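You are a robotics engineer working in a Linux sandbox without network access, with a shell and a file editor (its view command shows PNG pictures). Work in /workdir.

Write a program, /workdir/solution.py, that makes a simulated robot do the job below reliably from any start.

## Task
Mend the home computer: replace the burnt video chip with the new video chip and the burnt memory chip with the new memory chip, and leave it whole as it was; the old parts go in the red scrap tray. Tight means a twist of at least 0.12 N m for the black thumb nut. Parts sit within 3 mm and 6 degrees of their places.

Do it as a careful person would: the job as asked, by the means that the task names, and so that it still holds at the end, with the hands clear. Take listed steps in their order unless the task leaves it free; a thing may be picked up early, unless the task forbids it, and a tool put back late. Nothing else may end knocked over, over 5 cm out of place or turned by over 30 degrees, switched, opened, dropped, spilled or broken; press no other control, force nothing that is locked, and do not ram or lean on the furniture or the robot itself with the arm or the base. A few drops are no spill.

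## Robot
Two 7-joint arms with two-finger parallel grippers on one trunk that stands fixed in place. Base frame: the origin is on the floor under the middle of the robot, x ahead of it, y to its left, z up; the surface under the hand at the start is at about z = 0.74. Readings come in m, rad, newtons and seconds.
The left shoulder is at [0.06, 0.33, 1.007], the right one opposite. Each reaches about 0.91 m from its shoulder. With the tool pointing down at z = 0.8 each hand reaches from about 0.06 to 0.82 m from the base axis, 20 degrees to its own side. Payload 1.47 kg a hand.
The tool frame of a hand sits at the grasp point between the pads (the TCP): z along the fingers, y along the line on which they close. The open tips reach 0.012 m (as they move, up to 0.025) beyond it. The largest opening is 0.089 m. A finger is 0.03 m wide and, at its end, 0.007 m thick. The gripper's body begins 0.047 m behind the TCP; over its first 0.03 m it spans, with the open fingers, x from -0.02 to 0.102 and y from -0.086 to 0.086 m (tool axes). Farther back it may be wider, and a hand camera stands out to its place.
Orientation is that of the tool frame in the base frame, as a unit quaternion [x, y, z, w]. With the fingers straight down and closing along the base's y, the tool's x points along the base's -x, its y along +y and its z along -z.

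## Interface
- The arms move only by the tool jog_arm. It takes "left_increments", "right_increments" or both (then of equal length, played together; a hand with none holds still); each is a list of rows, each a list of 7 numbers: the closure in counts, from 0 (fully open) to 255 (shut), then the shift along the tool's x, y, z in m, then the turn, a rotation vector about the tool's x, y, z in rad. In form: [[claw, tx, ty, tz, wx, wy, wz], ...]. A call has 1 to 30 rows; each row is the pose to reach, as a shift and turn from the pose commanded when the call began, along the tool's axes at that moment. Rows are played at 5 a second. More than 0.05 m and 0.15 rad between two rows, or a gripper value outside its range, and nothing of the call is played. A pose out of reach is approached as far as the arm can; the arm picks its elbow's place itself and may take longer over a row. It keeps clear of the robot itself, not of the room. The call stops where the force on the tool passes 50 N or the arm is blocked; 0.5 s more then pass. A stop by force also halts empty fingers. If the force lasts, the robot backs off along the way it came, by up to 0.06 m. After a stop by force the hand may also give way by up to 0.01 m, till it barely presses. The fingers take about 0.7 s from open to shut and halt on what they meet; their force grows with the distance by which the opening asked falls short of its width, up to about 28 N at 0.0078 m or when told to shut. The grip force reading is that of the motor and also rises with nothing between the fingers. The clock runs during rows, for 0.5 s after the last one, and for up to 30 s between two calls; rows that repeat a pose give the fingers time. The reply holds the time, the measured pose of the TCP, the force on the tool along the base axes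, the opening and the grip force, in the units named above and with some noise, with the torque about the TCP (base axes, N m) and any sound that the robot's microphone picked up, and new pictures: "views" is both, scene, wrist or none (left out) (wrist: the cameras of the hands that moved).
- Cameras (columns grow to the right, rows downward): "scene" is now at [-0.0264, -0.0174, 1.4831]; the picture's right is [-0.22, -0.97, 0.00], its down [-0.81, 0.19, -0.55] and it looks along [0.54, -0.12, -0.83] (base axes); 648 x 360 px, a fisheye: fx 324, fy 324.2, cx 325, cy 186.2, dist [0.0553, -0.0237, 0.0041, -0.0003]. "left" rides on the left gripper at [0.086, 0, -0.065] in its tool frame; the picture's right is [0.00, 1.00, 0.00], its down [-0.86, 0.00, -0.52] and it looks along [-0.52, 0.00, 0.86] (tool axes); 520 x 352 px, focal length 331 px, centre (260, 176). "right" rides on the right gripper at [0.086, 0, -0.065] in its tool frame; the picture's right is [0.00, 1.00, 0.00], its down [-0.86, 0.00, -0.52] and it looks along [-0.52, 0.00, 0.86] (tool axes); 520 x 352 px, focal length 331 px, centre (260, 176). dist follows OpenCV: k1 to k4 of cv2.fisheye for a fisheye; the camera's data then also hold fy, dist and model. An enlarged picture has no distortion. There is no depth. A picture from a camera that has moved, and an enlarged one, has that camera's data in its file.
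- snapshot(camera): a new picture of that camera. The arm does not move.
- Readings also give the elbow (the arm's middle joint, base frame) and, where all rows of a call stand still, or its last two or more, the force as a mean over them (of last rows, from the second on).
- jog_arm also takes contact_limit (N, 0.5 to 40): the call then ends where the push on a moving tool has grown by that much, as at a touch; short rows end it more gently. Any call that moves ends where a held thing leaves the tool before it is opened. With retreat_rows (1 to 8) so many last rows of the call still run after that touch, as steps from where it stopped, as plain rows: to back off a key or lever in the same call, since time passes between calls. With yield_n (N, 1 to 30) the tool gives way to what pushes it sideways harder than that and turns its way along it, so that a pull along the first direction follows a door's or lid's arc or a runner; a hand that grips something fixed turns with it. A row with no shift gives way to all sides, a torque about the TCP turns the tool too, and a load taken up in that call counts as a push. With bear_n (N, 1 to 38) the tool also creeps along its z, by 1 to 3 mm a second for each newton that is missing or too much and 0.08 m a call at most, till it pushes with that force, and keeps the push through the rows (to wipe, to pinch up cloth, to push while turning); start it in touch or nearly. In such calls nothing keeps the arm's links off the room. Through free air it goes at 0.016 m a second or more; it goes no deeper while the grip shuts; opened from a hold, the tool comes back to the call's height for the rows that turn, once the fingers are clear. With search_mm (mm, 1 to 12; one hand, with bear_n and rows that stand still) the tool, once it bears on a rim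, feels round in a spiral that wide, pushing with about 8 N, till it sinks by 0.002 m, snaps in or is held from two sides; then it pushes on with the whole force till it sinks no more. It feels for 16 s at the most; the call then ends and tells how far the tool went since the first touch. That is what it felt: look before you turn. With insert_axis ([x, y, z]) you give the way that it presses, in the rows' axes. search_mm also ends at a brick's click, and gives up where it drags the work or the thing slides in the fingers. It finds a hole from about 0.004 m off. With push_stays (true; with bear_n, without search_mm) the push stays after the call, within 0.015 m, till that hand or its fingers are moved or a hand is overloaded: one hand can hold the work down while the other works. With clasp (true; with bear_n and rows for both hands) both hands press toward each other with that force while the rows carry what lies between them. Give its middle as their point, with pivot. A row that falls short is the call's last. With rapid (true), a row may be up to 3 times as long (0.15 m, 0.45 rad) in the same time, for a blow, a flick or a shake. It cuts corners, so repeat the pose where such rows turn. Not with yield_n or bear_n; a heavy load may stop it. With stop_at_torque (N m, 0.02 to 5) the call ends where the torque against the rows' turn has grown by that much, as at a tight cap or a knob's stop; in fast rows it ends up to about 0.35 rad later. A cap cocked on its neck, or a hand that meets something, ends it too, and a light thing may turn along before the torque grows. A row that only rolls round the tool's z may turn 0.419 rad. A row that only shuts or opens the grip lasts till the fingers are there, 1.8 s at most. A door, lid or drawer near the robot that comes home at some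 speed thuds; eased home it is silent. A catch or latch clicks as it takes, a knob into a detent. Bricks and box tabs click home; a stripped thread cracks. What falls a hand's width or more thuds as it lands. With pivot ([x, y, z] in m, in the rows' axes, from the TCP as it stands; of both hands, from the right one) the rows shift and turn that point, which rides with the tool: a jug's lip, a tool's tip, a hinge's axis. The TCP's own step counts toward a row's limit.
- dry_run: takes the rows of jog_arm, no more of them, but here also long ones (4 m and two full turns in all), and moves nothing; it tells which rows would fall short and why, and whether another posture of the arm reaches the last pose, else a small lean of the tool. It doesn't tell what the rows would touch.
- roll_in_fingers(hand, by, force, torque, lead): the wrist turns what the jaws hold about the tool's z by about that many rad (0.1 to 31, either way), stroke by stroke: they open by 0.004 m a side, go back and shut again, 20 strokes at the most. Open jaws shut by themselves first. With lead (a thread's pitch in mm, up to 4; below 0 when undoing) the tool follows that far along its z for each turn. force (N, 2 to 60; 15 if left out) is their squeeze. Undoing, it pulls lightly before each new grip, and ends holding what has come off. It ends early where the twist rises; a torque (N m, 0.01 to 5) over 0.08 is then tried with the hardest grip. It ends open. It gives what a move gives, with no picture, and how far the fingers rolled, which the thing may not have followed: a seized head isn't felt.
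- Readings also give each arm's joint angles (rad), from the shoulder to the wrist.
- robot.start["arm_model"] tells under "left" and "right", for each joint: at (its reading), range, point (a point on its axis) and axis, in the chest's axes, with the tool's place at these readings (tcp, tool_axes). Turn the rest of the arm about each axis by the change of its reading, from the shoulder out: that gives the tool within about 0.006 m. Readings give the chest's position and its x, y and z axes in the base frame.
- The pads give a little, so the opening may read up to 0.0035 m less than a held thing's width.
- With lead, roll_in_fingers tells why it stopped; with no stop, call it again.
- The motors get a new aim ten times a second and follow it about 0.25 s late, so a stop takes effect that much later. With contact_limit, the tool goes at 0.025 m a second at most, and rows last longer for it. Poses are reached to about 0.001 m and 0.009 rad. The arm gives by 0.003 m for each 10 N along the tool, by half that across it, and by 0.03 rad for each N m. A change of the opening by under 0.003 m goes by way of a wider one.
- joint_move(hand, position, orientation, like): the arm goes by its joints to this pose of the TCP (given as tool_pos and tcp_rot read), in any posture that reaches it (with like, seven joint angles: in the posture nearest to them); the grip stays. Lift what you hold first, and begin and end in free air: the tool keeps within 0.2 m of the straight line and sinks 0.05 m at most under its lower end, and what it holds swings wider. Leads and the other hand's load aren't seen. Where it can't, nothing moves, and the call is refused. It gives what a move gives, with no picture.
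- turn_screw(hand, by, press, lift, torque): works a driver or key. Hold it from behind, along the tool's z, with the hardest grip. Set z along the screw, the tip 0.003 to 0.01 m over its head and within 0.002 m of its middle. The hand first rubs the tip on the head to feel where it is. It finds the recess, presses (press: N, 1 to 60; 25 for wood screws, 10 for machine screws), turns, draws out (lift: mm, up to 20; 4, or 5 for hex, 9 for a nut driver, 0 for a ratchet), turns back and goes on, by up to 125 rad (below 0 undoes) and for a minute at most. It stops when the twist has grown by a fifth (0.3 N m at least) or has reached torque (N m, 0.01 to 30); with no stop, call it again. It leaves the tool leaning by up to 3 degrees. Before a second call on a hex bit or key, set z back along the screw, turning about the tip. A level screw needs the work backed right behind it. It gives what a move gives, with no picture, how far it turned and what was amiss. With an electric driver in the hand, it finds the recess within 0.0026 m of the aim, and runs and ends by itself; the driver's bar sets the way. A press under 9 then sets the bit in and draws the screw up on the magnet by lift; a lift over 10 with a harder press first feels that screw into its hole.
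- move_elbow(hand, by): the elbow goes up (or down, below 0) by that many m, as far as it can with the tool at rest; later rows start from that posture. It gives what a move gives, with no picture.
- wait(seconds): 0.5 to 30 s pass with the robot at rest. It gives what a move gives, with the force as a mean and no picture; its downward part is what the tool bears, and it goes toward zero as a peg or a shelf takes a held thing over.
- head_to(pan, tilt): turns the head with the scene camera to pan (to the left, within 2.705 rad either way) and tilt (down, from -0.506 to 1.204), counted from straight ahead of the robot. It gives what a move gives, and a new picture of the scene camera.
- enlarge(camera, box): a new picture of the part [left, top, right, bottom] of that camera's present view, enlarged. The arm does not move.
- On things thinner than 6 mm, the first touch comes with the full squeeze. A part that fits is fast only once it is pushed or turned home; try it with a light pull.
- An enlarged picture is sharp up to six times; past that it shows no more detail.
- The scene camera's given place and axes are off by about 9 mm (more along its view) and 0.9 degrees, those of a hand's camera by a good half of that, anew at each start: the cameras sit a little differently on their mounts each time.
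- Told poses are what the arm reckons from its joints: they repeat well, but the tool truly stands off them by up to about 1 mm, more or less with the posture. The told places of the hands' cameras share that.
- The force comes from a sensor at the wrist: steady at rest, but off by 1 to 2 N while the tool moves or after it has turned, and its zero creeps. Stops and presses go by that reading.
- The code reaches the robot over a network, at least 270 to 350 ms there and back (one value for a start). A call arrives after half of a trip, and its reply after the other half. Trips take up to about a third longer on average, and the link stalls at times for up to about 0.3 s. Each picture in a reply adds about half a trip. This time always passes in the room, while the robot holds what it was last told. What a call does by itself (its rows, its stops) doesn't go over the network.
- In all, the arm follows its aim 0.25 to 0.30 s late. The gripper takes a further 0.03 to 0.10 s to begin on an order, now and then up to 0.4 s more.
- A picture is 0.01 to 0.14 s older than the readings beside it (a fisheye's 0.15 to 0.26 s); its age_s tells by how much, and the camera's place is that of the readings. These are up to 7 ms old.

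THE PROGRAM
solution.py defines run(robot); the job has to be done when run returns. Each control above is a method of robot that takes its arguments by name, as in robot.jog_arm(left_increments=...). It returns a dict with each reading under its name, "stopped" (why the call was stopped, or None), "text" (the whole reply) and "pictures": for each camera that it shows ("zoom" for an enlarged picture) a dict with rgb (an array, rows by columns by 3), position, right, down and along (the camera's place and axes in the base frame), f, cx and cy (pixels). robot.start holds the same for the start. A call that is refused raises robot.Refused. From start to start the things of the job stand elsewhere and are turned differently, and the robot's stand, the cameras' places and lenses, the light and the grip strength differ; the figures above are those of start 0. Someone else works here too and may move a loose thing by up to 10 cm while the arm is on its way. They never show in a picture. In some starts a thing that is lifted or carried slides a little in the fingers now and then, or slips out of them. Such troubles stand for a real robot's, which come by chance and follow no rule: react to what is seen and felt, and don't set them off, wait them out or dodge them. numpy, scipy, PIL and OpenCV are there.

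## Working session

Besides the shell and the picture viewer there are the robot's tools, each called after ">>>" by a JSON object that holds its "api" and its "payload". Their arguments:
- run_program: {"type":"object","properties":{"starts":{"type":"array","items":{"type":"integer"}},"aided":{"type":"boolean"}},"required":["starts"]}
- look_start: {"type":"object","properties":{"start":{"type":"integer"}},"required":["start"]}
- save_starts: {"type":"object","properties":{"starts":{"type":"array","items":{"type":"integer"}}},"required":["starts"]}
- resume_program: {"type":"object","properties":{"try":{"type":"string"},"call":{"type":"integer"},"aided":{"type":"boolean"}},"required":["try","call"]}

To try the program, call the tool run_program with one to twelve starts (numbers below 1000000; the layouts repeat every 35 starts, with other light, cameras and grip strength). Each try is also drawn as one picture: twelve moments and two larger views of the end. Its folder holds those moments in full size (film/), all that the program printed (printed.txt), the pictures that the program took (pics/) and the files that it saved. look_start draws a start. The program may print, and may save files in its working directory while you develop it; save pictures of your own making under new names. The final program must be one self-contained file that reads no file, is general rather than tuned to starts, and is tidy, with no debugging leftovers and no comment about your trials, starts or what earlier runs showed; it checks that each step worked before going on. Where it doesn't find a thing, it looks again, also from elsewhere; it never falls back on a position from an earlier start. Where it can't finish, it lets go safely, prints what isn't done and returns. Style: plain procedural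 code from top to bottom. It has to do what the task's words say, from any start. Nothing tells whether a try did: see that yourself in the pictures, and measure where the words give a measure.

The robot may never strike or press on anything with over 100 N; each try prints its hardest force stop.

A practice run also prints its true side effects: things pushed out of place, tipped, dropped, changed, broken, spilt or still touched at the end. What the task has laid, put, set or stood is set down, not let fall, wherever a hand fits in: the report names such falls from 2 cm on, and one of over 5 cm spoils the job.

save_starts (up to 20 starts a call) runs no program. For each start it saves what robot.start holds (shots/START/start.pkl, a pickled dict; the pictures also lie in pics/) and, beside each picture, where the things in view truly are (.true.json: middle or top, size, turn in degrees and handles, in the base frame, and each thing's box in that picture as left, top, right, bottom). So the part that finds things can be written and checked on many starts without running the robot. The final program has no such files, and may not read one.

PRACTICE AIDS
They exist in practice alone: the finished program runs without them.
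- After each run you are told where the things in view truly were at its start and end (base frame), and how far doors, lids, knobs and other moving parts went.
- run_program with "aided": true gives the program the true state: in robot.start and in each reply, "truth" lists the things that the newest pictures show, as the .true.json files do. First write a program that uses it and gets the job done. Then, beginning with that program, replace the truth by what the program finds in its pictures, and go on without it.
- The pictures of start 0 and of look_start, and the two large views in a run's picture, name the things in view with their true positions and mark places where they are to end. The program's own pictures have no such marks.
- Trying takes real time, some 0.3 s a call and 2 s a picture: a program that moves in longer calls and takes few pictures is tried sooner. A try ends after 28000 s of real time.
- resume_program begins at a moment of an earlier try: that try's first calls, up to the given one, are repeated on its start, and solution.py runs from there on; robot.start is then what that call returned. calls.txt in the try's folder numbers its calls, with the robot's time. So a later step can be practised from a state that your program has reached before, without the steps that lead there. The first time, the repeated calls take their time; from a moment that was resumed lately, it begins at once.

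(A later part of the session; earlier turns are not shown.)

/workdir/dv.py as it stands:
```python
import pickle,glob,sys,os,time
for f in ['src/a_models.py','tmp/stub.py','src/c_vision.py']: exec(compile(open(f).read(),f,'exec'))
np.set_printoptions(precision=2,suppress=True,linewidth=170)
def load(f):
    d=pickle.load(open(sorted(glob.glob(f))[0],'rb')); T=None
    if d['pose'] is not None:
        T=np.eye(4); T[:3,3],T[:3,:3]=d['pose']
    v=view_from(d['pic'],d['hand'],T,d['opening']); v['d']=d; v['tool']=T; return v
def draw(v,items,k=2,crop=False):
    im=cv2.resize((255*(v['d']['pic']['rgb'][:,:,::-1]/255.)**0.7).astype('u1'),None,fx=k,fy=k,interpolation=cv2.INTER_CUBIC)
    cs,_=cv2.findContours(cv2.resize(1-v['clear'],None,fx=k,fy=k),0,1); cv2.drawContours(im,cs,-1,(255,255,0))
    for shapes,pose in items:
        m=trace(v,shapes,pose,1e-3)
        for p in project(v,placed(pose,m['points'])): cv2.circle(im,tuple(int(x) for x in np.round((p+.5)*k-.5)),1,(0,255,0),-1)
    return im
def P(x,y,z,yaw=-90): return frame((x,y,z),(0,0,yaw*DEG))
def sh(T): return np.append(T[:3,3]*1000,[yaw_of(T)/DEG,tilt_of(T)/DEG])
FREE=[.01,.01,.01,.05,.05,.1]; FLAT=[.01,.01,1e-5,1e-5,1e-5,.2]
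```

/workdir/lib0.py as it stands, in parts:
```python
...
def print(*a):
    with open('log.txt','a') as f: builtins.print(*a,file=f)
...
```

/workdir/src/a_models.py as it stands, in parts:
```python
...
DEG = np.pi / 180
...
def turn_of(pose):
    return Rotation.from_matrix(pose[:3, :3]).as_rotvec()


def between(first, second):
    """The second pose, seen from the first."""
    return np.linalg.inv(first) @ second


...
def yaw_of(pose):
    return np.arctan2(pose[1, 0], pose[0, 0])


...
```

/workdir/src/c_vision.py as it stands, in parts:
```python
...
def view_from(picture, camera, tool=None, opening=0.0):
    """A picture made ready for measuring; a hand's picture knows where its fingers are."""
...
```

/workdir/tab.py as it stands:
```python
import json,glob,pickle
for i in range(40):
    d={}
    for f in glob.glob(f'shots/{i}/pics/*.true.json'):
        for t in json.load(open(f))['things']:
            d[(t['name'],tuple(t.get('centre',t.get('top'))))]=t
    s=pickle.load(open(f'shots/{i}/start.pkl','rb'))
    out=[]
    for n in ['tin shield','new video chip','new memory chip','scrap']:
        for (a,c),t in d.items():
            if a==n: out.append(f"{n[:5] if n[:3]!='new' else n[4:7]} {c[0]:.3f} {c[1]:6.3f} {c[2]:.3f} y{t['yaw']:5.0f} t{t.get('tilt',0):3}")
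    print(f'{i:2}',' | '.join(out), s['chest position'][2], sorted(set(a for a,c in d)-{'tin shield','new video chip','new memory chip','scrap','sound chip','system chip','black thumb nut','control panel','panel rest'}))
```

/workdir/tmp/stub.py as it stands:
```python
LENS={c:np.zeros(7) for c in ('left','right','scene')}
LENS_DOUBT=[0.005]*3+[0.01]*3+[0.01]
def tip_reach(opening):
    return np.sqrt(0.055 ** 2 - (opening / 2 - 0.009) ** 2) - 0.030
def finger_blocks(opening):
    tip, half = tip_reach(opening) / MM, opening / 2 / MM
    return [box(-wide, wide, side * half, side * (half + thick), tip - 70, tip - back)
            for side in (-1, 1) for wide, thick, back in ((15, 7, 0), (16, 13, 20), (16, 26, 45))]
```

View /workdir/start0/pics/000_scene.png

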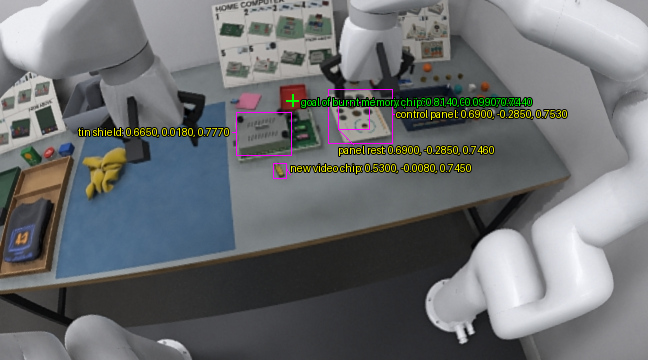

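```bash
cd /workdir && python3 t1.py && cat solution.py | sed -n '90,200p' && python3 tab.py && ls runs runs/007_start3 runs/009_start3
```

```text
0.52 [560.2  123.12 740.   -88.     0.  ] [560.07 120.07 743.14 -89.34   0.12] 0.9266304347826086 0.6606762954716213 0.2230241298675537
0.48 [556.38 119.78 740.   -90.     0.  ] [560.02 117.33 743.49 -89.25   0.21] 0.8666100254885302 0.5620876131127116 0.21455693244934082
0.52 [561.42 116.42 740.   -90.     0.  ] [564.13 115.86 743.52 -89.32   0.39] 0.8902027027027027 0.5115326943846363 0.21308040618896484
0.56 [563.56 118.08 740.   -88.     0.  ] [566.23 120.07 743.5  -89.33   0.29] 0.910981697171381 0.6131869042904887 0.20887494087219238
[563.11 118.78 740.   -89.38   0.  ] [-2.92 -0.06  3.7   3.08 -0.57  0.66 -0.81] [np.float64(0.93), np.float64(0.87), np.float64(0.88), np.float64(0.91)]
    [563.07 118.81 739.78 -89.38   0.08] [563.05 118.74 740.   -89.41   0.  ]
    [563.02 118.43 740.28 -89.25   0.42] [563.18 118.81 740.   -89.4    0.  ]
    [562.88 118.87 740.17 -89.37   0.23] [562.96 118.77 740.   -89.36   0.  ]
    [563.21 118.83 740.15 -89.38   0.18] [563.3  118.8  740.   -89.34   0.  ]
0.52 [569.82  23.14 740.   -90.     0.  ] [571.02  24.81 733.43 -89.99   0.74] 0.9210019267822736 0.6774989345073674 0.20029997825622559
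0.41 [564.78  31.54 740.   -90.     0.  ] [566.12  34.77 733.29 -90.02   0.72] 0.7895752895752896 0.4957178326977456 0.201216459274292
0.51 [558.52  21.44 740.   -88.     0.  ] [557.99  21.2  733.01 -89.96   0.6 ] 0.903435468895079 0.5114424395437513 0.2042396068572998
0.52 [563.1   11.38 740.   -90.     0.  ] [564.87   6.52 733.94 -90.02   0.49] 0.7924003707136237 0.3836145981048238 0.19864320755004883
[566.24  18.19 740.   -89.92   0.  ] [  4.33  -5.42 -10.79   7.74  -6.06  -5.38  -7.59] [np.float64(0.54), np.float64(0.04), np.float64(0.59), np.float64(0.66)]
    [563.47  18.1  740.27 -90.1    0.41] [563.56  18.19 740.   -89.94   0.  ]
    [563.06  14.78 740.66 -89.89   0.36] [563.2   15.39 740.   -89.97   0.  ]
    [570.23  18.3  739.84 -89.86   0.19] [570.45  18.21 740.   -89.85   0.  ]
    [567.74  18.2  740.2  -89.91   0.12] [567.71  18.18 740.   -89.93   0.  ]
def run(robot):
    r=note(robot.start); r=note(robot.wait(seconds=0.5))
    h='left'; c=np.array([0.565,0.018,0]); R=down(-np.pi/2)
    parts=(('heat',[0.036,0.004,0.790],0.022,[0.44,0.15,0.772]),('clock',[-0.035,0.004,0.7935],0.024,[0.44,0.06,0.7725]),('burnt vid',[0.036,0.004,0.7825],0.016,None),('burnt mem',[-0.035,0.006,0.7825],0.016,None))
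    for name,d,w,q in parts:
        print(name)
        p=c+d
        goto(robot,h,[*p[:2],0.84],R,claw=cl(w+0.01),say=0)
        goto(robot,h,p+[0,0,0.01],R,say=0)
        r=goto(robot,h,p,R,contact_limit=4,say=0)
        grip(robot,h,255)
        for dx,dy,da in ((0,0,0),(1,0,0),(2,0,0),(0,1,0),(0,2,0),(0,3,0),(0,0,3),(0,0,0)):
            r=goto(robot,h,aim(h)[0]*[1,1,0]+[0,0,p[2]+0.012],say=0,step=0.004); print('    pull:',extra(r), '   next',dx,dy,da)
            R2=down(-np.pi/2+np.radians(da))
            goto(robot,h,p+[dx/1000,dy/1000,0.012],R2,say=0)
            for lim in (3,15):
                r=goto(robot,h,p+[dx/1000,dy/1000,-0.008],R2,contact_limit=lim,say=0)
                print('       ',lim,np.round((pose(h)[0]-p)*1000,1),r[h+'_force'],extra(r).replace('stopped in row 1 (left hand): ',''))
        if q is None:
            grip(robot,h,cl(w+0.01)); goto(robot,h,[*p[:2],0.84],R,say=0); r=shot(robot,h,'x'); tr(r,name); continue
        q=np.array(q)
        goto(robot,h,[*p[:2],0.84],R,step=0.01,say=0)
        goto(robot,h,[*q[:2],0.84],R,say=0)
        goto(robot,h,q+[0,0,0.01],R,say=0)
        goto(robot,h,q-[0,0,0.005],R,contact_limit=3,say=0)
        grip(robot,h,cl(w+0.015))
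        goto(robot,h,[*q[:2],0.84],R,say=0)
    for name,d,w,q in parts[:2]:
        p=c+d; q=np.array(q)
        goto(robot,h,[*q[:2],0.84],R,say=0,claw=cl(w+0.015))
        goto(robot,h,q,R,say=0)
        grip(robot,h,255)
        goto(robot,h,[*q[:2],0.84],R,say=0)
        goto(robot,h,[*p[:2],0.84],R,say=0)
        goto(robot,h,p+[0,0,0.01],R,say=0)
        goto(robot,h,p-[0,0,0.01],R,contact_limit=20)
        grip(robot,h,cl(w+0.01)); goto(robot,h,[*p[:2],0.84],R,say=0); r=shot(robot,h,'x'); tr(r,name)
    print('shield')
    q=np.array([0.5663,0.2387,0.799])
    goto(robot,h,q+[0,0,0.05],R,say=0); goto(robot,h,q,R,say=0); grip(robot,h,255)
    goto(robot,h,q+[0,0,0.07],R,say=0); goto(robot,h,c+[0,0,0.87],R,say=0)
    p=c+[0,0,0.8112]
    for dx,dy,da in ((0,0,0),(1,0,0),(2,0,0),(-2,0,0),(0,1,0),(0,2,0),(0,-2,0),(0,0,1),(0,0,0)):
        R2=down(-np.pi/2+np.radians(da))
        goto(robot,h,aim(h)[0]*[1,1,0]+[0,0,p[2]+0.02],say=0,step=0.01)
        goto(robot,h,p+[dx/1000,dy/1000,0.02],R2,say=0)
        r=goto(robot,h,p+[dx/1000,dy/1000,-0.008],R2,contact_limit=6,say=0)
        print('       ',dx,dy,da,np.round((pose(h)[0]-p)*1000,1),r[h+'_force'],r[h+'_moment'],extra(r).replace('stopped in row 1 (left hand): ',''))
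    grip(robot,h,140); goto(robot,h,p+[0,0,0.05],R,say=0);r=shot(robot,h,'x'); tr(r,'shield')
    print('nut')
    q=np.array([0.4,0.251,0.768]); p=c+[0.048,0.062,0.811]
    goto(robot,h,q+[0,0,0.09],R,say=0); goto(robot,h,q,R,say=0); grip(robot,h,255)
    goto(robot,h,q+[0,0,0.09],R,say=0); goto(robot,h,p+[0,0,0.045],R,say=0)
    for dx,dy in ((0,0),(1,0),(2,0),(3,0),(0,2),(0,-2),(0,0)):
        goto(robot,h,aim(h)[0]*[1,1,0]+[0,0,p[2]+0.02],say=0,step=0.01)
        goto(robot,h,p+[dx/1000,dy/1000,0.02],R,say=0)
        r=goto(robot,h,p+[dx/1000,dy/1000,-0.00],R,contact_limit=4,say=0)
        print('       ',dx,dy,np.round((pose(h)[0]-p)*1000,1),r[h+'_force'],r[h+'_moment'],extra(r).replace('stopped in row 1 (left hand): ',''))
    z=pose(h)[0][2]-0.001
    for k in range(10):
        p0,R0=aim(h)
        if k:
            back=2.8-SG[h]*j7(h); m=int(np.ceil(back/0.415)); o=cl(0.029)
            jog(robot,h,[[o,0,0,0,0,0,0]]+[[o,0,0,0,0,0,-back*(i+1)/m] for i in range(m)]+[[255,0,0,0,0,0,-back]])
        by=SG[h]*j7(h)+2.8; m=int(np.ceil(by/0.415))
        r=st(jog(robot,h,[[255,0,0,(0.0007+0.001*(k==0))*(i+1)/m,0,0,by*(i+1)/m] for i in range(m)],stop_at_torque=0.17),h)
        if r['stopped']: break
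    st(note(robot.wait(seconds=0.5)),h)
    r=shot(robot,h,'x'); tr(r,'nut')
    for i in range(5):
        r=st(jog(robot,h,[[255,0,0,0,0,0,0.05]]),h)
    r=shot(robot,h,'x'); tr(r,'nut')
    grip(robot,h,140)
 0 tin s 0.665  0.018 0.777 y  -90 t  0 | vid 0.530 -0.008 0.745 y -166 t  0 | mem 0.854  0.099 0.750 y -134 t 19 | scrap 0.814 -0.099 0.744 y   -6 t  0 1.0069 []
 1 tin s 0.665  0.068 0.777 y  -90 t  0 | vid 0.501  0.001 0.745 y -175 t  0 | mem 0.735  0.258 0.745 y  -81 t  0 | scrap 0.824 -0.019 0.744 y   15 t  0 1.0069 []
 2 tin s 0.615  0.018 0.777 y  -90 t  0 | vid 0.834  0.099 0.748 y -119 t 24 | mem 0.753  0.054 0.745 y -127 t  0 | scrap 0.790 -0.085 0.744 y  -90 t  0 1.0069 []
 3 tin s 0.565  0.018 0.777 y  -90 t  0 | vid 0.696  0.074 0.748 y  123 t 32 | mem 0.385 -0.014 0.745 y  155 t  0 | scrap 0.740 -0.085 0.744 y  -90 t  0 1.0069 ['arcade stick case', 'chip pad', 'dust washer', 'lever unit']
 4 tin s 0.615  0.068 0.777 y  -90 t  0 | vid 0.698  0.203 0.745 y -132 t  0 | mem 0.494  0.096 0.745 y  -22 t  0 | scrap 0.790 -0.035 0.744 y  -90 t  0 1.0069 []
 5 tin s 0.565 -0.032 0.777 y  -90 t  0 | vid 0.679  0.104 0.745 y  103 t  0 | mem 0.643 -0.226 0.745 y  152 t  0 | scrap 0.740 -0.135 0.744 y  -90 t  0 1.007 ['red scrap tray']
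 6 tin s 0.565 -0.082 0.777 y  -90 t  0 | vid 0.797 -0.069 0.745 y  -82 t  0 | mem 0.699 -0.008 0.752 y  112 t 27 | scrap 0.699 -0.223 0.744 y  -86 t  0 1.0071 ['red scrap tray']
 7 tin s 0.665  0.018 0.777 y  -90 t  0 | vid 0.789  0.132 0.745 y   32 t  0 | mem 0.600  0.150 0.745 y   76 t  0 | scrap 0.840 -0.085 0.744 y  -90 t  0 1.0069 []
 8 tin s 0.565  0.118 0.777 y  -90 t  0 | vid 0.788  0.218 0.745 y -140 t  0 | mem 0.697  0.108 0.748 y -164 t 32 | scrap 0.740  0.015 0.744 y  -90 t  0 1.0071 []
 9 tin s 0.615 -0.032 0.777 y  -90 t  0 | vid 0.820 -0.016 0.748 y  -89 t 32 | mem 0.719  0.172 0.745 y  -60 t  0 | scrap 0.790 -0.135 0.744 y  -90 t  0 1.007 []
10 tin s 0.615  0.018 0.777 y  -90 t  0 | vid 0.817  0.023 0.749 y -177 t 22 | mem 0.771  0.138 0.745 y  -14 t  0 | scrap 0.815 -0.053 0.744 y -179 t  0 1.0071 ['yellow cloth']
11 tin s 0.665  0.118 0.777 y  -90 t  0 | vid 0.808  0.184 0.752 y   56 t 24 | mem 0.788  0.312 0.745 y    3 t  0 | scrap 0.840  0.015 0.744 y  -90 t  0 1.0068 []
12 tin s 0.665  0.068 0.777 y  -90 t  0 | vid 0.767 -0.093 0.745 y  -85 t  0 | mem 0.764  0.199 0.745 y  -91 t  0 | scrap 0.840 -0.035 0.744 y  -90 t  0 1.007 []
13 tin s 0.615  0.018 0.777 y  -90 t  0 | vid 0.709  0.185 0.745 y -149 t  0 | mem 0.830  0.082 0.751 y   12 t 22 | scrap 0.784 -0.069 0.744 y   38 t  0 1.0069 []
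14 tin s 0.615  0.018 0.777 y  -90 t  0 | vid 0.694  0.201 0.745 y -136 t  0 | mem 0.699 -0.185 0.745 y -175 t  0 | scrap 0.790 -0.085 0.744 y  -90 t  0 1.0071 []
15 tin s 0.665  0.068 0.777 y  -90 t  0 | vid 0.900  0.196 0.745 y  149 t  0 | mem 0.705  0.281 0.745 y -123 t  0 | scrap 0.838 -0.019 0.744 y -170 t  0 1.0071 []
16 tin s 0.665 -0.032 0.777 y  -90 t  0 | vid 0.741  0.084 0.745 y  152 t  0 | mem 0.534  0.039 0.745 y -134 t  0 | scrap 0.857 -0.113 0.744 y  -16 t  0 1.0071 []
17 tin s 0.565 -0.032 0.777 y  -90 t  0 | vid 0.570  0.102 0.745 y   10 t  0 | mem 0.445 -0.024 0.745 y    2 t  0 | scrap 0.740 -0.135 0.744 y  -90 t  0 1.0071 []
18 tin s 0.615  0.118 0.777 y  -90 t  0 | vid 0.714  0.177 0.745 y   69 t  0 | mem 0.715  0.017 0.745 y -106 t  0 | scrap 0.790  0.015 0.744 y  -90 t  0 1.0071 ['arcade stick case']
19 tin s 0.615 -0.082 0.777 y  -90 t  0 | vid 0.859 -0.006 0.745 y   95 t  0 | mem 0.690  0.045 0.745 y    1 t  0 | scrap 0.790 -0.185 0.744 y  -90 t  0 1.0071 ['yellow cloth']
20 tin s 0.615  0.118 0.777 y  -90 t  0 | vid 0.850  0.154 0.745 y  -53 t  0 | mem 0.719  0.242 0.745 y  107 t  0 | scrap 0.774  0.011 0.744 y   29 t  0 1.007 []
21 tin s 0.665  0.018 0.777 y  -90 t  0 | vid 0.831  0.094 0.753 y  130 t  0 | mem 0.773 -0.052 0.745 y   94 t  0 | scrap 0.840 -0.085 0.744 y  -90 t  0 1.007 []
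22 tin s 0.665  0.118 0.777 y  -90 t  0 | vid 0.723  0.272 0.745 y  -19 t  0 | mem 0.817  0.257 0.745 y  161 t  0 | scrap 0.840  0.015 0.744 y  -90 t  0 1.007 []
23 tin s 0.615  0.068 0.777 y  -90 t  0 | vid 0.786  0.175 0.745 y  164 t  0 | mem 0.596  0.178 0.745 y -107 t  0 | scrap 0.790 -0.035 0.744 y  -90 t  0 1.007 ['chip pad']
24 tin s 0.565 -0.032 0.777 y  -90 t  0 | vid 0.420  0.005 0.745 y  -43 t  0 | mem 0.434 -0.084 0.745 y   33 t  0 | scrap 0.740 -0.135 0.744 y  -90 t  0 1.007 []
25 tin s 0.565 -0.032 0.777 y  -90 t  0 | vid 0.650  0.186 0.745 y  -22 t  0 | mem 0.720  0.083 0.745 y   11 t  0 | scrap 0.724 -0.153 0.744 y  -48 t  0 1.0072 ['chip pad']
26 tin s 0.565 -0.082 0.777 y  -90 t  0 | vid 0.631  0.087 0.745 y  130 t  0 | mem 0.510  0.098 0.745 y -134 t  0 | scrap 0.740 -0.185 0.744 y  -90 t  0 1.007 ['chip pad', 'dust washer', 'lever unit', 'red scrap tray', 'washer stand']
27 tin s 0.565  0.018 0.777 y  -90 t  0 | vid 0.775  0.159 0.745 y  -71 t  0 | mem 0.414 -0.076 0.745 y -164 t  0 | scrap 0.749 -0.072 0.744 y   94 t  0 1.007 ['chip pad']
28 tin s 0.665  0.068 0.777 y  -90 t  0 | vid 0.798  0.199 0.745 y  144 t  0 | mem 0.804  0.306 0.745 y   67 t  0 | scrap 0.858 -0.023 0.744 y   74 t  0 1.007 []
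29 tin s 0.615  0.118 0.777 y  -90 t  0 | vid 0.477  0.156 0.745 y  -63 t  0 | mem 0.701  0.280 0.745 y  -17 t  0 | scrap 0.777  0.011 0.744 y  -34 t  0 1.007 ['arcade stick case', 'chip pad', 'yellow cloth']
30 tin s 0.615  0.068 0.777 y  -90 t  0 | vid 0.573  0.238 0.745 y  -82 t  0 | mem 0.637  0.278 0.745 y -158 t  0 | scrap 0.790 -0.035 0.744 y  -90 t  0 1.007 ['chip pad', 'yellow cloth']
31 tin s 0.565  0.018 0.777 y  -90 t  0 | vid 0.784  0.012 0.745 y -147 t  0 | mem 0.570  0.178 0.745 y  -64 t  0 | scrap 0.740 -0.085 0.744 y  -90 t  0 1.0067 ['arcade stick case', 'dust washer', 'encoder board', 'lever unit', 'washer stand']
32 tin s 0.665 -0.082 0.777 y  -90 t  0 | vid 0.650  0.073 0.745 y  -62 t  0 | mem 0.523 -0.202 0.745 y  -43 t  0 | scrap 0.840 -0.185 0.744 y  -90 t  0 1.0071 []
33 tin s 0.665  0.118 0.777 y  -90 t  0 | vid 0.779  0.220 0.745 y   79 t  0 | mem 0.903  0.222 0.745 y -144 t  0 | scrap 0.840  0.015 0.744 y  -90 t  0 1.0068 []
34 tin s 0.565  0.068 0.777 y  -90 t  0 | vid 0.811  0.080 0.745 y   68 t  0 | mem 0.667  0.169 0.745 y   72 t  0 | scrap 0.722 -0.041 0.744 y   75 t  0 1.007 ['arcade stick case', 'dust washer', 'lever unit', 'red scrap tray', 'washer stand']
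35 tin s 0.665  0.018 0.777 y  -90 t  0 | vid 0.530 -0.008 0.745 y -166 t  0 | mem 0.854  0.099 0.750 y -134 t 19 | scrap 0.814 -0.099 0.744 y   -6 t  0 1.0069 []
36 tin s 0.665  0.068 0.777 y  -90 t  0 | vid 0.501  0.001 0.745 y -175 t  0 | mem 0.735  0.258 0.745 y  -81 t  0 | scrap 0.824 -0.019 0.744 y   15 t  0 1.0071 []
37 tin s 0.615  0.018 0.777 y  -90 t  0 | vid 0.834  0.099 0.748 y -119 t 24 | mem 0.753  0.054 0.745 y -127 t  0 | scrap 0.790 -0.085 0.744 y  -90 t  0 1.0069 []
38 tin s 0.565  0.018 0.777 y  -90 t  0 | vid 0.696  0.074 0.748 y  123 t 32 | mem 0.385 -0.014 0.745 y  155 t  0 | scrap 0.740 -0.085 0.744 y  -90 t  0 1.0071 ['chip pad', 'red scrap tray']
39 tin s 0.615  0.068 0.777 y  -90 t  0 | vid 0.698  0.203 0.745 y -132 t  0 | mem 0.494  0.096 0.745 y  -22 t  0 | scrap 0.790 -0.035 0.744 y  -90 t  0 1.0069 []
runs:
003_start0
004_start3
005_start3
006_start3
006_start34
006_start8
007_start3
007_start8
008_start3
009_start3
010_start3

runs/007_start3:
calls.txt
d000_closed.pkl
d001_closed.pkl
d002_closed.pkl
d003_closed.pkl
d004_nut.pkl
d005_nutheld.pkl
d006_nut.pkl
d007_nutheld.pkl
d008_nut.pkl
d009_nutheld.pkl
d010_shield.pkl
d011_shield.pkl
d012_shield.pkl
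d013_shield.pkl
d014_inside.pkl
d015_inside.pkl
d016_inside.pkl
d017_inside.pkl
film
film.png
log.txt
pics
printed.txt
solution.py

runs/009_start3:
calls.txt
d000_pre.pkl
d001_grip.pkl
d002_lifted.pkl
d003_put.pkl
d004_pre.pkl
d005_grip.pkl
d006_lifted.pkl
d007_put.pkl
d008_inside.pkl
d009_in.pkl
d010_inside.pkl
d011_in.pkl
d012_pre.pkl
d013_grip.pkl
d014_lifted.pkl
d015_put.pkl
d016_pre.pkl
d017_grip.pkl
d018_lifted.pkl
d019_put.pkl
d020_inside.pkl
d021_in.pkl
d022_inside.pkl
d023_in.pkl
film
film.png
log.txt
pics
printed.txt
solution.py
```

View /workdir/tmp/a.png

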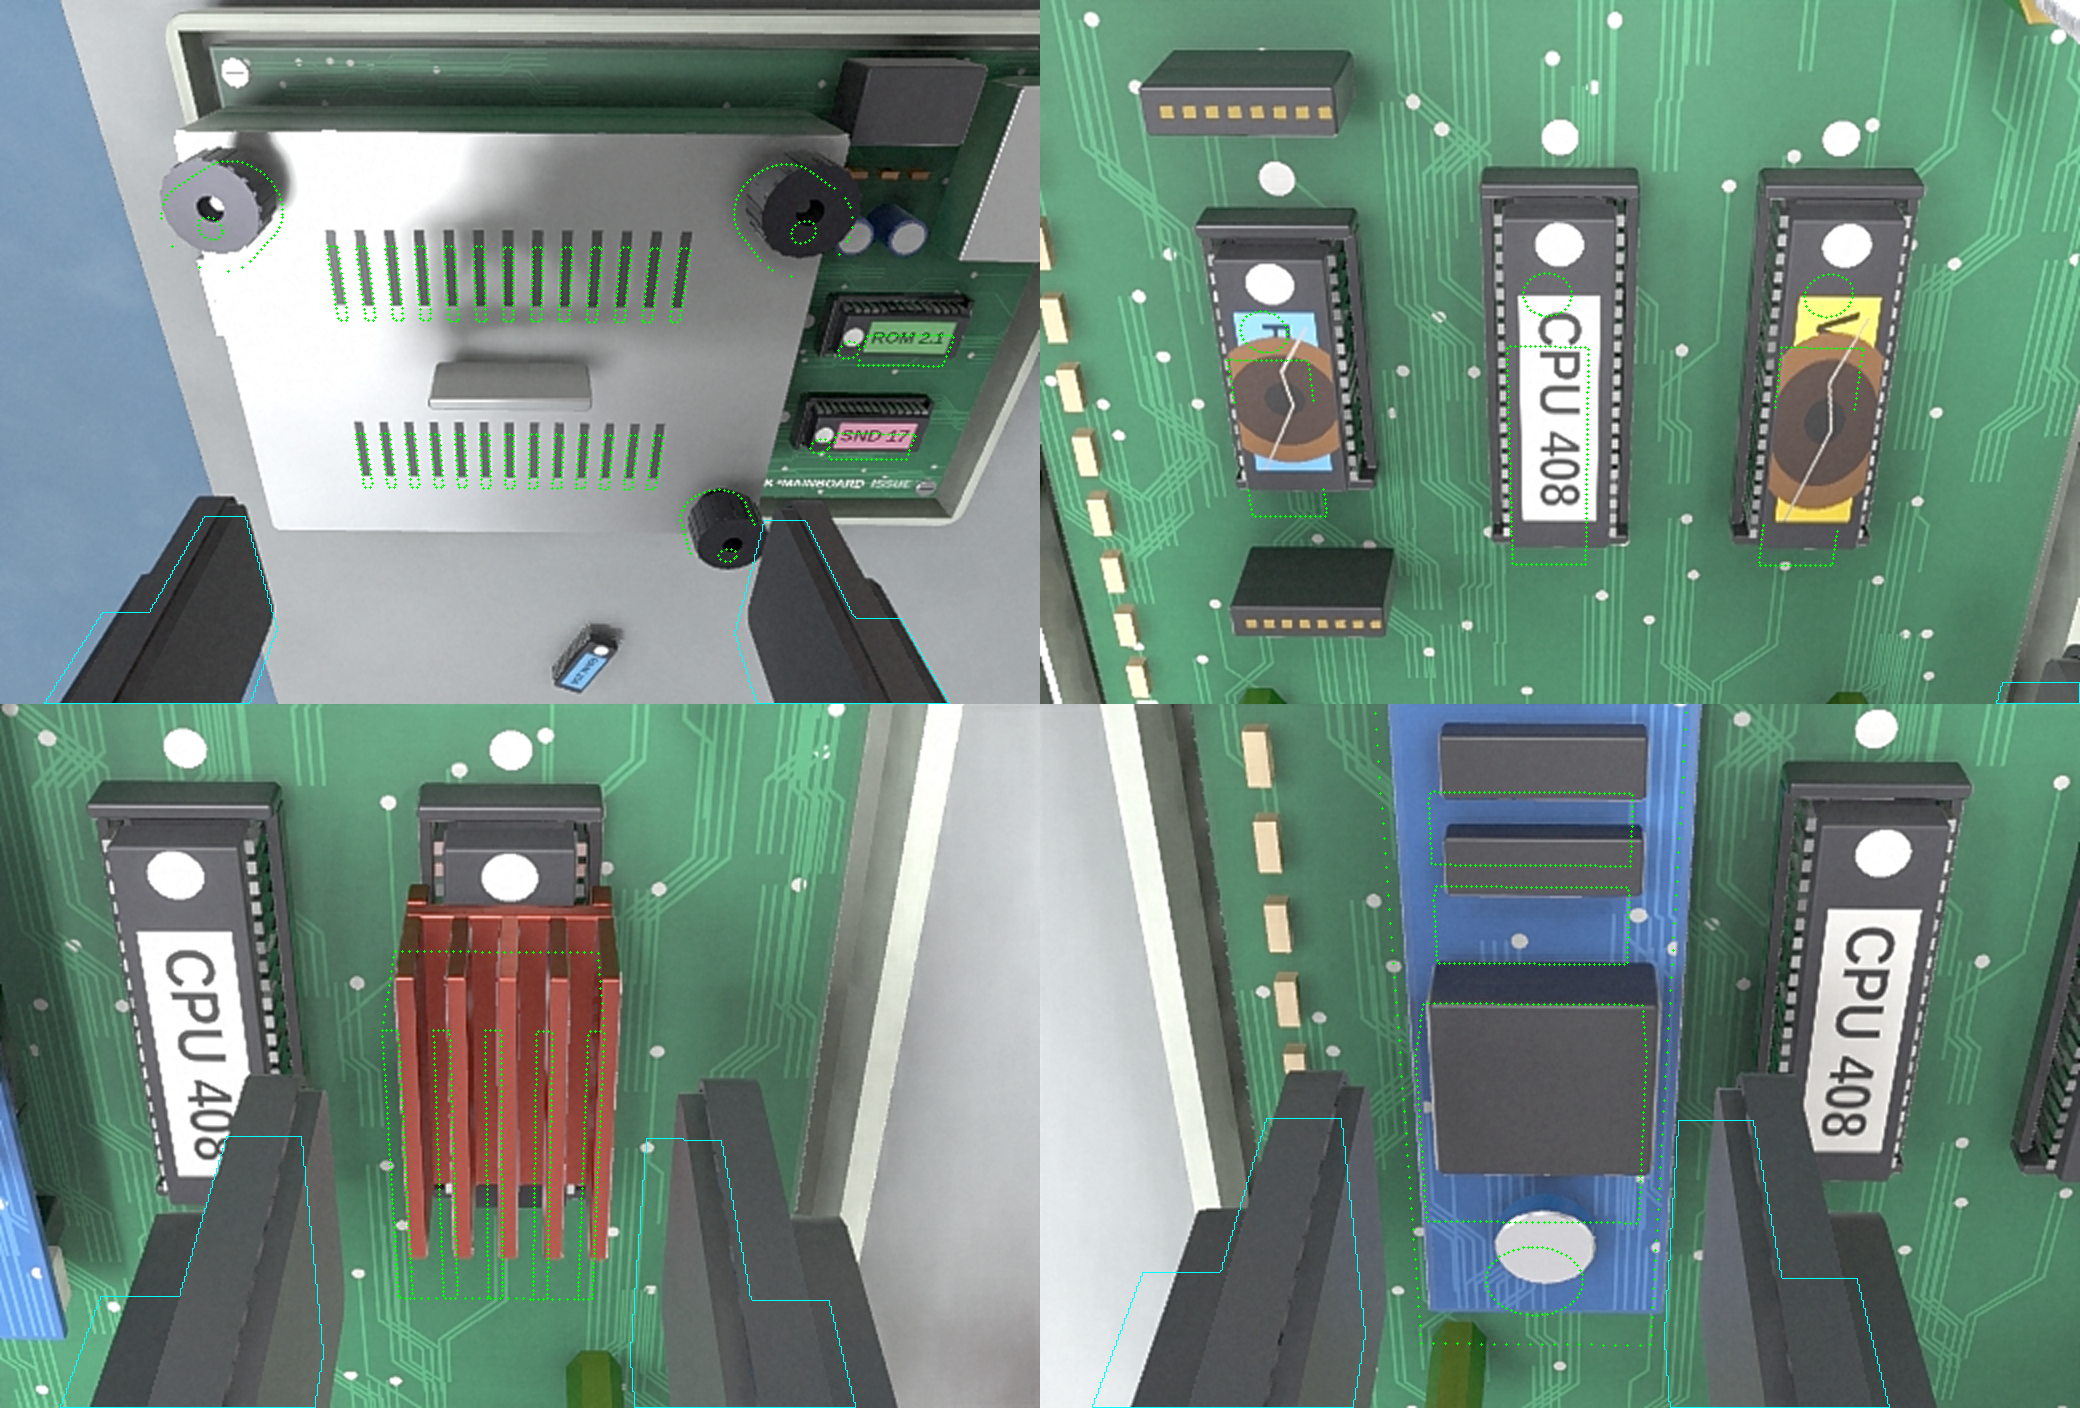

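```bash
cd /workdir && cat > t2.py <<'EOF'
exec(open('dv.py').read())
for run,c in (('007_start8',(0.565,0.118)),('007_start3',(0.565,0.018))):
    vs=[load(f) for f in sorted(glob.glob(f'runs/{run}/*.pkl'))]
    for f,v in zip(sorted(glob.glob(f'runs/{run}/*.pkl')),vs):
        T=v['tool']
        print(f[-18:],T[:3,3]*1000,T[:3,2]*1000,round(yaw_of(T)/DEG,2),between(T,v['told'])[:3,3]*1000,turn_of(between(T,v['told']))/DEG,v['f'],v['centre'])
    print([t for t in vs[0]['d']['truth'] if 'shield' in t['name'] or 'nut' in t['name']])
EOF
python3 t2.py; cat runs/007_start8/log.txt | head -30
```

```text
t8/d000_closed.pkl [565.3 117.7 860.3] [  -3.37    2.94 -999.99] -135.23 [ 87.56   0.78 -63.37] [-24.26 -24.38  87.51] 330.6 [259.5 175.5]
t8/d001_closed.pkl [565.3 117.8 859.9] [   4.24    1.41 -999.99] -90.0 [ 86.31   1.33 -63.43] [-24.38 -24.3   87.58] 330.6 [259.5 175.5]
t8/d002_closed.pkl [564.7 118.1 859.4] [   -0.     2. -1000.] 0.23 [ 85.1    0.31 -63.8 ] [-24.53 -24.35  87.69] 330.6 [259.5 175.5]
t8/d003_closed.pkl [565.2 118.1 860. ] [    0.       2.83 -1000.  ] 89.84 [ 86.58  -1.24 -63.56] [-24.47 -24.5   87.44] 330.6 [259.5 175.5]
tart8/d004_nut.pkl [612.8 179.9 831.1] [    0.78    -1.84 -1000.  ] -134.1 [ 87.23   0.9  -63.33] [-24.31 -24.42  87.54] 330.6 [259.5 175.5]
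8/d005_nutheld.pkl [612.8 180.4 857.8] [   -2.71    -0.81 -1000.  ] 123.28 [ 86.53  -1.07 -63.93] [-24.47 -24.57  87.6 ] 330.6 [259.5 175.5]
tart8/d006_nut.pkl [612.8  56.1 830.7] [    0.     0. -1000.] -133.84 [ 87.68   0.92 -63.4 ] [-24.29 -24.41  87.56] 330.6 [259.5 175.5]
8/d007_nutheld.pkl [613.3  56.  857.6] [  -4.43    0.63 -999.99] 110.68 [ 86.12  -1.78 -63.91] [-24.55 -24.53  87.51] 330.6 [259.5 175.5]
tart8/d008_nut.pkl [516.7  55.8 830.8] [   0.28    4.46 -999.99] -134.1 [ 86.83   0.78 -63.79] [-24.17 -24.39  87.47] 330.6 [259.5 175.5]
8/d009_nutheld.pkl [516.6  56.  857.9] [   -1.31    -1.51 -1000.  ] 97.87 [ 86.59  -1.25 -63.21] [-24.43 -24.44  87.45] 330.6 [259.5 175.5]
t8/d010_shield.pkl [565.4 119.  860.1] [    0.    -0. -1000.] -90.0 [ 86.6   1.4 -63.5] [-24.37 -24.31  87.56] 330.6 [259.5 175.5]
t8/d011_shield.pkl [565.4 118.5 810.5] [    0.    -0. -1000.] -90.0 [ 87.    1.5 -63.5] [-24.38 -24.27  87.57] 330.6 [259.5 175.5]
t8/d012_shield.pkl [565.  118.2 874.4] [    0.    -0. -1000.] -90.0 [ 86.8   1.  -63.6] [-24.38 -24.29  87.52] 330.6 [259.5 175.5]
t8/d013_shield.pkl [564.6 338.  873.9] [    2.83     0.   -1000.  ] -90.0 [ 87.1    0.92 -63.6 ] [-24.48 -24.16  87.62] 330.6 [259.5 175.5]
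t8/d014_inside.pkl [566.  118.8 849.9] [   -0.77     1.85 -1000.  ] -134.97 [ 88.69   1.22 -63.37] [-24.1  -24.52  87.65] 330.6 [259.5 175.5]
t8/d015_inside.pkl [564.7 117.9 849.7] [    0.       2.83 -1000.  ] -90.16 [ 86.52   0.85 -63.95] [-24.3  -24.26  87.49] 330.6 [259.5 175.5]
t8/d016_inside.pkl [565.3 118.2 849.4] [  -4.      4.   -999.98] 0.12 [ 84.85   0.42 -63.64] [-24.43 -24.31  87.64] 330.6 [259.5 175.5]
t8/d017_inside.pkl [565.3 117.9 849.6] [   -1.42    -1.41 -1000.  ] 89.84 [ 86.11  -1.43 -63.82] [-24.36 -24.39  87.47] 330.6 [259.5 175.5]
[{'name': 'tin shield', 'centre': [0.565, 0.118, 0.777], 'size': [0.148, 0.12, 0.048], 'yaw': -90.0, 'tilt': 0, 'foot_top_z': [0.752, 0.801]}, {'name': 'black thumb nut', 'centre': [0.613, 0.18, 0.791], 'size': [0.02, 0.02, 0.016], 'yaw': -90.0, 'tilt': 0, 'foot_top_z': [0.783, 0.799]}, {'name': 'black thumb nut', 'centre': [0.613, 0.056, 0.791], 'size': [0.02, 0.02, 0.016], 'yaw': -90.0, 'tilt': 0, 'foot_top_z': [0.783, 0.799]}, {'name': 'black thumb nut', 'centre': [0.517, 0.056, 0.791], 'size': [0.02, 0.02, 0.016], 'yaw': -90.0, 'tilt': 0, 'foot_top_z': [0.783, 0.799]}]
t3/d000_closed.pkl [565.3  17.3 860.3] [    1.08     2.62 -1000.  ] -134.82 [ 85.46   1.54 -63.12] [-24.2  -24.49  87.59] 330.6 [259.5 175.5]
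t3/d001_closed.pkl [565.5  17.9 860.3] [    1.41     1.41 -1000.  ] -90.0 [ 85.41   0.01 -63.42] [-24.4  -24.37  87.59] 330.6 [259.5 175.5]
t3/d002_closed.pkl [565.4  17.4 860.1] [    2.     0. -1000.] 0.23 [ 86.83  -1.25 -63.23] [-24.47 -24.43  87.61] 330.6 [259.5 175.5]
t3/d003_closed.pkl [565.2  17.6 860.1] [   2.82    2.83 -999.99] 90.08 [ 87.58   0.1  -63.35] [-24.53 -24.41  87.39] 330.6 [259.5 175.5]
tart3/d004_nut.pkl [613.9  79.8 831.6] [   -1.84    -0.78 -1000.  ] -134.1 [ 85.6    0.9  -62.74] [-24.4  -24.46  87.51] 330.6 [259.5 175.5]
3/d005_nutheld.pkl [613.3  79.6 857.6] [    1.99    -0.18 -1000.  ] 169.79 [ 86.16   1.23 -64.17] [-24.41 -24.37  87.49] 330.6 [259.5 175.5]
tart3/d006_nut.pkl [613.3 -44.7 832. ] [   -2.62     1.06 -1000.  ] -134.1 [ 85.06   0.94 -62.91] [-24.32 -24.4   87.51] 330.6 [259.5 175.5]
3/d007_nutheld.pkl [612.7 -44.4 857.2] [  -0.99    4.36 -999.99] 152.34 [ 86.27   1.4  -64.15] [-24.56 -24.51  87.4 ] 330.6 [259.5 175.5]
tart3/d008_nut.pkl [517.5 -43.6 831. ] [    1.84     0.78 -1000.  ] -134.2 [ 85.65   0.65 -63.66] [-24.29 -24.42  87.53] 330.6 [259.5 175.5]
3/d009_nutheld.pkl [517.4 -43.8 857.4] [  -4.27    1.33 -999.99] 92.27 [ 86.75   0.06 -64.17] [-24.51 -24.32  87.66] 330.6 [259.5 175.5]
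t3/d010_shield.pkl [565.3  17.4 860.5] [   -1.41     1.41 -1000.  ] -90.08 [ 85.21  -0.03 -63.52] [-24.33 -24.36  87.54] 330.6 [259.5 175.5]
t3/d011_shield.pkl [565.2  17.3 811.5] [   -2.83     0.   -1000.  ] -90.08 [ 84.9   -0.44 -63.6 ] [-24.37 -24.47  87.45] 330.6 [259.5 175.5]
t3/d012_shield.pkl [565.1  18.  875.2] [   -2.83     0.   -1000.  ] -90.08 [ 85.1   -0.44 -63.2 ] [-24.33 -24.47  87.48] 330.6 [259.5 175.5]
t3/d013_shield.pkl [565.5 238.  874.5] [    0.       2.83 -1000.  ] -90.0 [ 85.12  -0.1  -63.64] [-24.34 -24.32  87.58] 330.6 [259.5 175.5]
t3/d014_inside.pkl [565.5  18.3 849.4] [   2.92    3.38 -999.99] -134.87 [ 85.7    0.79 -63.98] [-24.2  -24.4   87.52] 330.6 [259.5 175.5]
t3/d015_inside.pkl [565.6  18.  850.1] [   1.41    4.24 -999.99] -90.0 [ 85.03  -0.39 -63.86] [-24.35 -24.42  87.51] 330.6 [259.5 175.5]
t3/d016_inside.pkl [564.9  17.6 850.4] [   2.      4.   -999.99] -0.11 [ 87.12  -1.33 -63.42] [-24.51 -24.36  87.64] 330.6 [259.5 175.5]
t3/d017_inside.pkl [564.7  17.4 850. ] [    0.     0. -1000.] 90.0 [ 87.6   1.2 -63.6] [-24.39 -24.38  87.6 ] 330.6 [259.5 175.5]
[{'name': 'tin shield', 'centre': [0.565, 0.018, 0.777], 'size': [0.148, 0.12, 0.048], 'yaw': -90.0, 'tilt': 0, 'foot_top_z': [0.752, 0.801]}, {'name': 'black thumb nut', 'centre': [0.613, 0.08, 0.791], 'size': [0.02, 0.02, 0.016], 'yaw': -90.0, 'tilt': 0, 'foot_top_z': [0.783, 0.799]}, {'name': 'black thumb nut', 'centre': [0.613, -0.044, 0.791], 'size': [0.02, 0.02, 0.016], 'yaw': -90.0, 'tilt': 0, 'foot_top_z': [0.783, 0.799]}, {'name': 'black thumb nut', 'centre': [0.517, -0.044, 0.791], 'size': [0.02, 0.02, 0.016], 'yaw': -90.0, 'tilt': 0, 'foot_top_z': [0.783, 0.799]}]
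2.5 r goto [ 0.35 -0.45  1.  ] err [-0.3 -0.5 -0.4] 0.13 F [-1.2, -0.1, -0.2] op 0.0887 0.1 j7 -2.304 
5.1 l goto [0.565 0.118 0.86 ] err [ 0.3 -0.3  0.3] 0.34 F [0.4, 1.0, 1.1] op 0.0887 0.1 j7 -1.576 
8.0 l goto [0.565 0.118 0.86 ] err [ 0.3 -0.2 -0.1] 0.26 F [0.2, 2.3, 1.6] op 0.0887 0.0 j7 -0.834 
11.2 l goto [0.565 0.118 0.86 ] err [-0.3  0.1 -0.6] 0.26 F [0.3, 3.4, 2.4] op 0.0887 0.1 j7 0.744 
14.6 l goto [0.565 0.118 0.86 ] err [0.2 0.1 0. ] 0.23 F [0.3, 2.1, 1.8] op 0.0887 0.1 j7 2.313 
16.1 l goto [0.565 0.118 0.85 ] err [-0.3 -0.3 -0.2] 0.23 F [0.2, 2.2, 1.7] op 0.0887 0.0 j7 2.323 
servo [-0.3 -0.3 -0.2]
17.2 l goto [0.5653 0.1183 0.8502] err [ 0.6  0.  -0.3] 0.23 F [0.1, 2.3, 1.8] op 0.0887 0.0 j7 2.323 
servo [ 0.9  0.3 -0.1]
18.4 l goto [0.5644 0.118  0.8503] err [ 0.4  0.1 -0.2] 0.23 F [0.2, 2.3, 1.7] op 0.0887 0.0 j7 2.323 
servo [-0.2  0.1  0.1]
19.4 l goto [0.5646 0.1179 0.8502] err [ 0.2  0.1 -0.2] 0.23 F [0.2, 2.3, 1.6] op 0.0887 0.0 j7 2.323 
servo [-0.2  0.   0. ]
20.6 l goto [0.5648 0.1179 0.8502] err [ 0.   0.1 -0.2] 0.23 F [0.3, 2.4, 1.7] op 0.0887 0.0 j7 2.323 
servo [-0.2  0.   0. ]
24.8 l goto [0.613 0.18  0.861] err [-0.2  0.1 -0.3] 0.23 F [0.0, 1.3, 1.1] op 0.0395 0.1 j7 -1.463 
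26.1 l goto [0.613 0.18  0.831] err [-0.2 -0.1  0.1] 0.13 F [-0.1, 1.2, 0.9] op 0.0395 0.1 j7 -1.443 
28.2 l goto [0.613 0.18  0.811] err [ 0.   0.  -0.5] 0.13 F [0.2, 0.1, -0.2] op 0.0395 0.0 j7 -1.435 
34.7   at [0.6127, 0.1798, 0.8112] F [0.5, 1.0, -0.3] Mz 0.01 op 0.0184 28.0 j7 2.545 
43.0   at [0.6126, 0.1805, 0.8131] F [-1.6, 1.1, 3.2] Mz -0.02 op 0.0188 28.0 j7 2.779 
50.7   at [0.6131, 0.1798, 0.8132] F [-0.4, 0.5, 0.9] Mz 0.02 op 0.0184 28.1 j7 2.812 
58.4   at [0.613, 0.18, 0.8137] F [-0.3, 1.1, 0.1] Mz -0.01 op 0.0184 28.0 j7 2.801 
66.3   at [0.6127, 0.1804, 0.8141] F [-0.2, 0.5, 0.2] Mz 0.02 op 0.0188 27.6 j7 2.8 
74.0   at [0.6129, 0.1799, 0.8154] F [0.1, 0.2, 0.0] Mz 0.02 op 0.0184 28.0 j7 2.806 
81.8   at [0.6126, 0.1802, 0.8159] F [0.4, 0.2, 0.1] Mz -0.01 op 0.0188 27.8 j7 2.803 
83.1 l goto [0.613  0.18   0.8279] err [-0.1 -0.3 -0.4] 0.14 F [0.1, 0.1, -0.3] op 0.0188 28.1 j7 2.793 
real 100.98285746574402
84.2 l goto [0.613  0.18   0.8579] err [-0.2  0.4 -0.1] 0.18 F [-0.3, 0.1, -0.1] op 0.0188 27.8 j7 2.772 
87.6 l goto [0.4   0.25  0.858] err [ 1.1 -0.7  0.1] 0.2 F [0.1, 0.8, 0.5] op 0.0188 27.7 j7 2.206 
89.6 l goto [0.4   0.25  0.783] err [-0.2 -0.3 -0.6] 0.2 F [0.1, 1.0, 0.5] op 0.0188 28.1 j7 1.976 
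```

```bash
cd /workdir && cat > t2.py <<'EOF'
exec(open('dv.py').read())
for s in list(range(12))+[34]:
    r=pickle.load(open(f'shots/{s}/start.pkl','rb'))
    out=[]
    for h in ('left','right'):
        T=np.eye(4); T[:3,3]=r[h+'_tool_pos']; T[:3,:3]=Rotation.from_quat(r[h+'_tcp_rot']).as_matrix()
        v=view_from(r['pictures'][h],h)
        out+=[between(T,v['told'])[:3,3]*1000,turn_of(between(T,v['told']))/DEG,v['f']]
    print(s,*out)
print({k:v for k,v in r['pictures']['left'].items() if k!='rgb'})
print({k:v for k,v in r['pictures']['scene'].items() if k!='rgb'})
print(r['left_tool_pos'],r['left_tcp_rot'],r.keys())
print(r['arm_model'])
EOF
python3 t2.py
```

```text
0 [ 87.4   -0.73 -63.7 ] [-24.52 -24.48  87.63] 330.6 [ 86.47   0.6  -65.07] [-24.47 -24.4   87.58] 330.6
1 [ 87.3   -0.63 -63.5 ] [-24.35 -24.44  87.59] 330.6 [ 86.3   0.5 -64.9] [-24.35 -24.43  87.59] 330.6
2 [ 86.   -1.  -63.3] [-24.35 -24.34  87.63] 330.6 [ 86.6  -0.3 -65. ] [-24.45 -24.34  87.61] 330.6
3 [ 86.12   1.27 -63.53] [-24.43 -24.47  87.52] 330.6 [ 85.9  -0.4 -64.9] [-24.36 -24.37  87.48] 330.6
4 [ 85.83  -0.78 -63.73] [-24.46 -24.48  87.64] 330.6 [ 86.8   0.3 -64.9] [-24.49 -24.47  87.56] 330.6
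5 [ 85.53   0.39 -64.03] [-24.44 -24.45  87.56] 330.6 [ 86.5  -0.6 -65.2] [-24.31 -24.4   87.6 ] 330.6
6 [ 86.6    0.95 -63.7 ] [-24.38 -24.52  87.53] 330.6 [ 85.67   0.4  -64.87] [-24.41 -24.48  87.54] 330.6
7 [ 87.23   0.45 -63.63] [-24.35 -24.35  87.58] 330.6 [ 86.1    0.37 -64.8 ] [-24.34 -24.36  87.67] 330.6
8 [ 87.4  -0.5 -63.4] [-24.33 -24.41  87.53] 330.6 [ 86.3   0.5 -65.1] [-24.3  -24.45  87.55] 330.6
9 [ 87.7   -0.32 -63.7 ] [-24.32 -24.41  87.62] 330.6 [ 86.3   0.6 -64.9] [-24.33 -24.37  87.55] 330.6
10 [ 85.    -0.73 -63.4 ] [-24.39 -24.36  87.63] 330.6 [ 87.2   -0.63 -65.  ] [-24.4  -24.32  87.57] 330.6
11 [ 84.8   -0.13 -59.8 ] [-24.31 -24.41  87.64] 330.6 [ 86.3    0.43 -64.9 ] [-24.25 -24.48  87.56] 330.6
34 [ 87.3   0.2 -63.6] [-24.43 -24.47  87.56] 330.6 [ 86.2    0.07 -65.1 ] [-24.49 -24.46  87.65] 330.6
{'position': array([0.27, 0.16, 1.16]), 'right': array([ 0.,  1., -0.]), 'down': array([0.86, 0.  , 0.52]), 'along': array([ 0.52, -0.  , -0.86]), 'f': 330.6, 'cx': 260.0, 'cy': 176.0, 'age_s': 0.095}
{'position': array([-0.02,  0.  ,  1.49]), 'right': array([ 0.01, -1.  ,  0.  ]), 'down': array([-0.76, -0.01, -0.65]), 'along': array([ 0.65,  0.01, -0.76]), 'f': 324.0, 'cx': 325.0, 'cy': 186.2, 'fy': 324.2, 'dist': array([ 0.06, -0.02,  0.  , -0.  ]), 'model': 'fisheye', 'age_s': 0.181}
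[0.3586, 0.1574, 1.0971] [0.0, 1.0, 0.0, 0.0] dict_keys(['stopped', 'text', 't', 'left_tool_pos', 'left_tcp_rot', 'left_force', 'left_moment', 'left_opening', 'left_gripper_force', 'left_joint angles', 'left_elbow', 'right_tool_pos', 'right_tcp_rot', 'right_force', 'right_moment', 'right_opening', 'right_gripper_force', 'right_joint angles', 'right_elbow', 'chest position', 'chest axes', 'head pan, tilt', 'pictures', 'arm_model'])
{'left': {'at': [1.06622, -0.4955, -0.4023, 2.09178, -0.18727, 1.5118, -2.42252], 'range': [[-3.05433, 3.05433], [-2.02458, 2.05949], [-3.05433, 3.05433], [-0.05236, 3.15905], [-3.05433, 3.05433], [-1.65806, 3.10669], [-3.05433, 3.05433]], 'point': [[0.06, 0.33, 0.0], [0.06, 0.33, 0.0], [-0.0074, 0.452, 0.2578], [0.0312, 0.4247, 0.2807], [0.3013, 0.2074, 0.3367], [0.3013, 0.2074, 0.3367], [0.3585, 0.1573, 0.2398]], 'axis': [[0.0, 0.0, -1.0], [0.8754, 0.4835, 0.0], [0.2299, -0.4162, -0.8797], [0.6389, 0.7464, -0.1862], [-0.7512, 0.6575, 0.0584], [0.6587, 0.7524, -0.0002], [-0.0002, 0.0005, 1.0]], 'slides': [False, False, False, False, False, False, False], 'tcp': [0.3586, 0.1572, 0.09], 'tool_axes': [[-1.0, -0.0001, -0.0002], [-0.0001, 1.0, -0.0005], [0.0002, -0.0005, -1.0]]}, 'right': {'at': [1.86785, -0.74892, -1.25105, 2.0169, -0.70913, 1.44705, -2.31588], 'range': [[-3.05433, 3.05433], [-2.02458, 2.05949], [-3.05433, 3.05433], [-0.05236, 3.15905], [-3.05433, 3.05433], [-1.65806, 3.10669], [-3.05433, 3.05433]], 'point': [[0.06, -0.33, 0.0], [0.06, -0.33, 0.0], [0.1184, -0.5207, 0.2146], [0.1625, -0.4946, 0.2258], [0.4347, -0.2734, 0.2421], [0.4347, -0.2734, 0.2421], [0.4862, -0.2174, 0.1451]], 'axis': [[0.0, 0.0, 1.0], [-0.9562, -0.2927, 0.0], [0.1993, -0.651, 0.7324], [-0.5041, 0.5728, 0.6463], [0.6721, 0.7302, -0.1229], [-0.7358, 0.6772, 0.0001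], [0.0003, 0.0004, -1.0]], 'slides': [False, False, False, False, False, False, False], 'tcp': [0.4863, -0.2173, -0.0047], 'tool_axes': [[-1.0, -0.0011, -0.0003], [-0.0011, 1.0, 0.0004], [0.0003, 0.0004, -1.0]]}}
```

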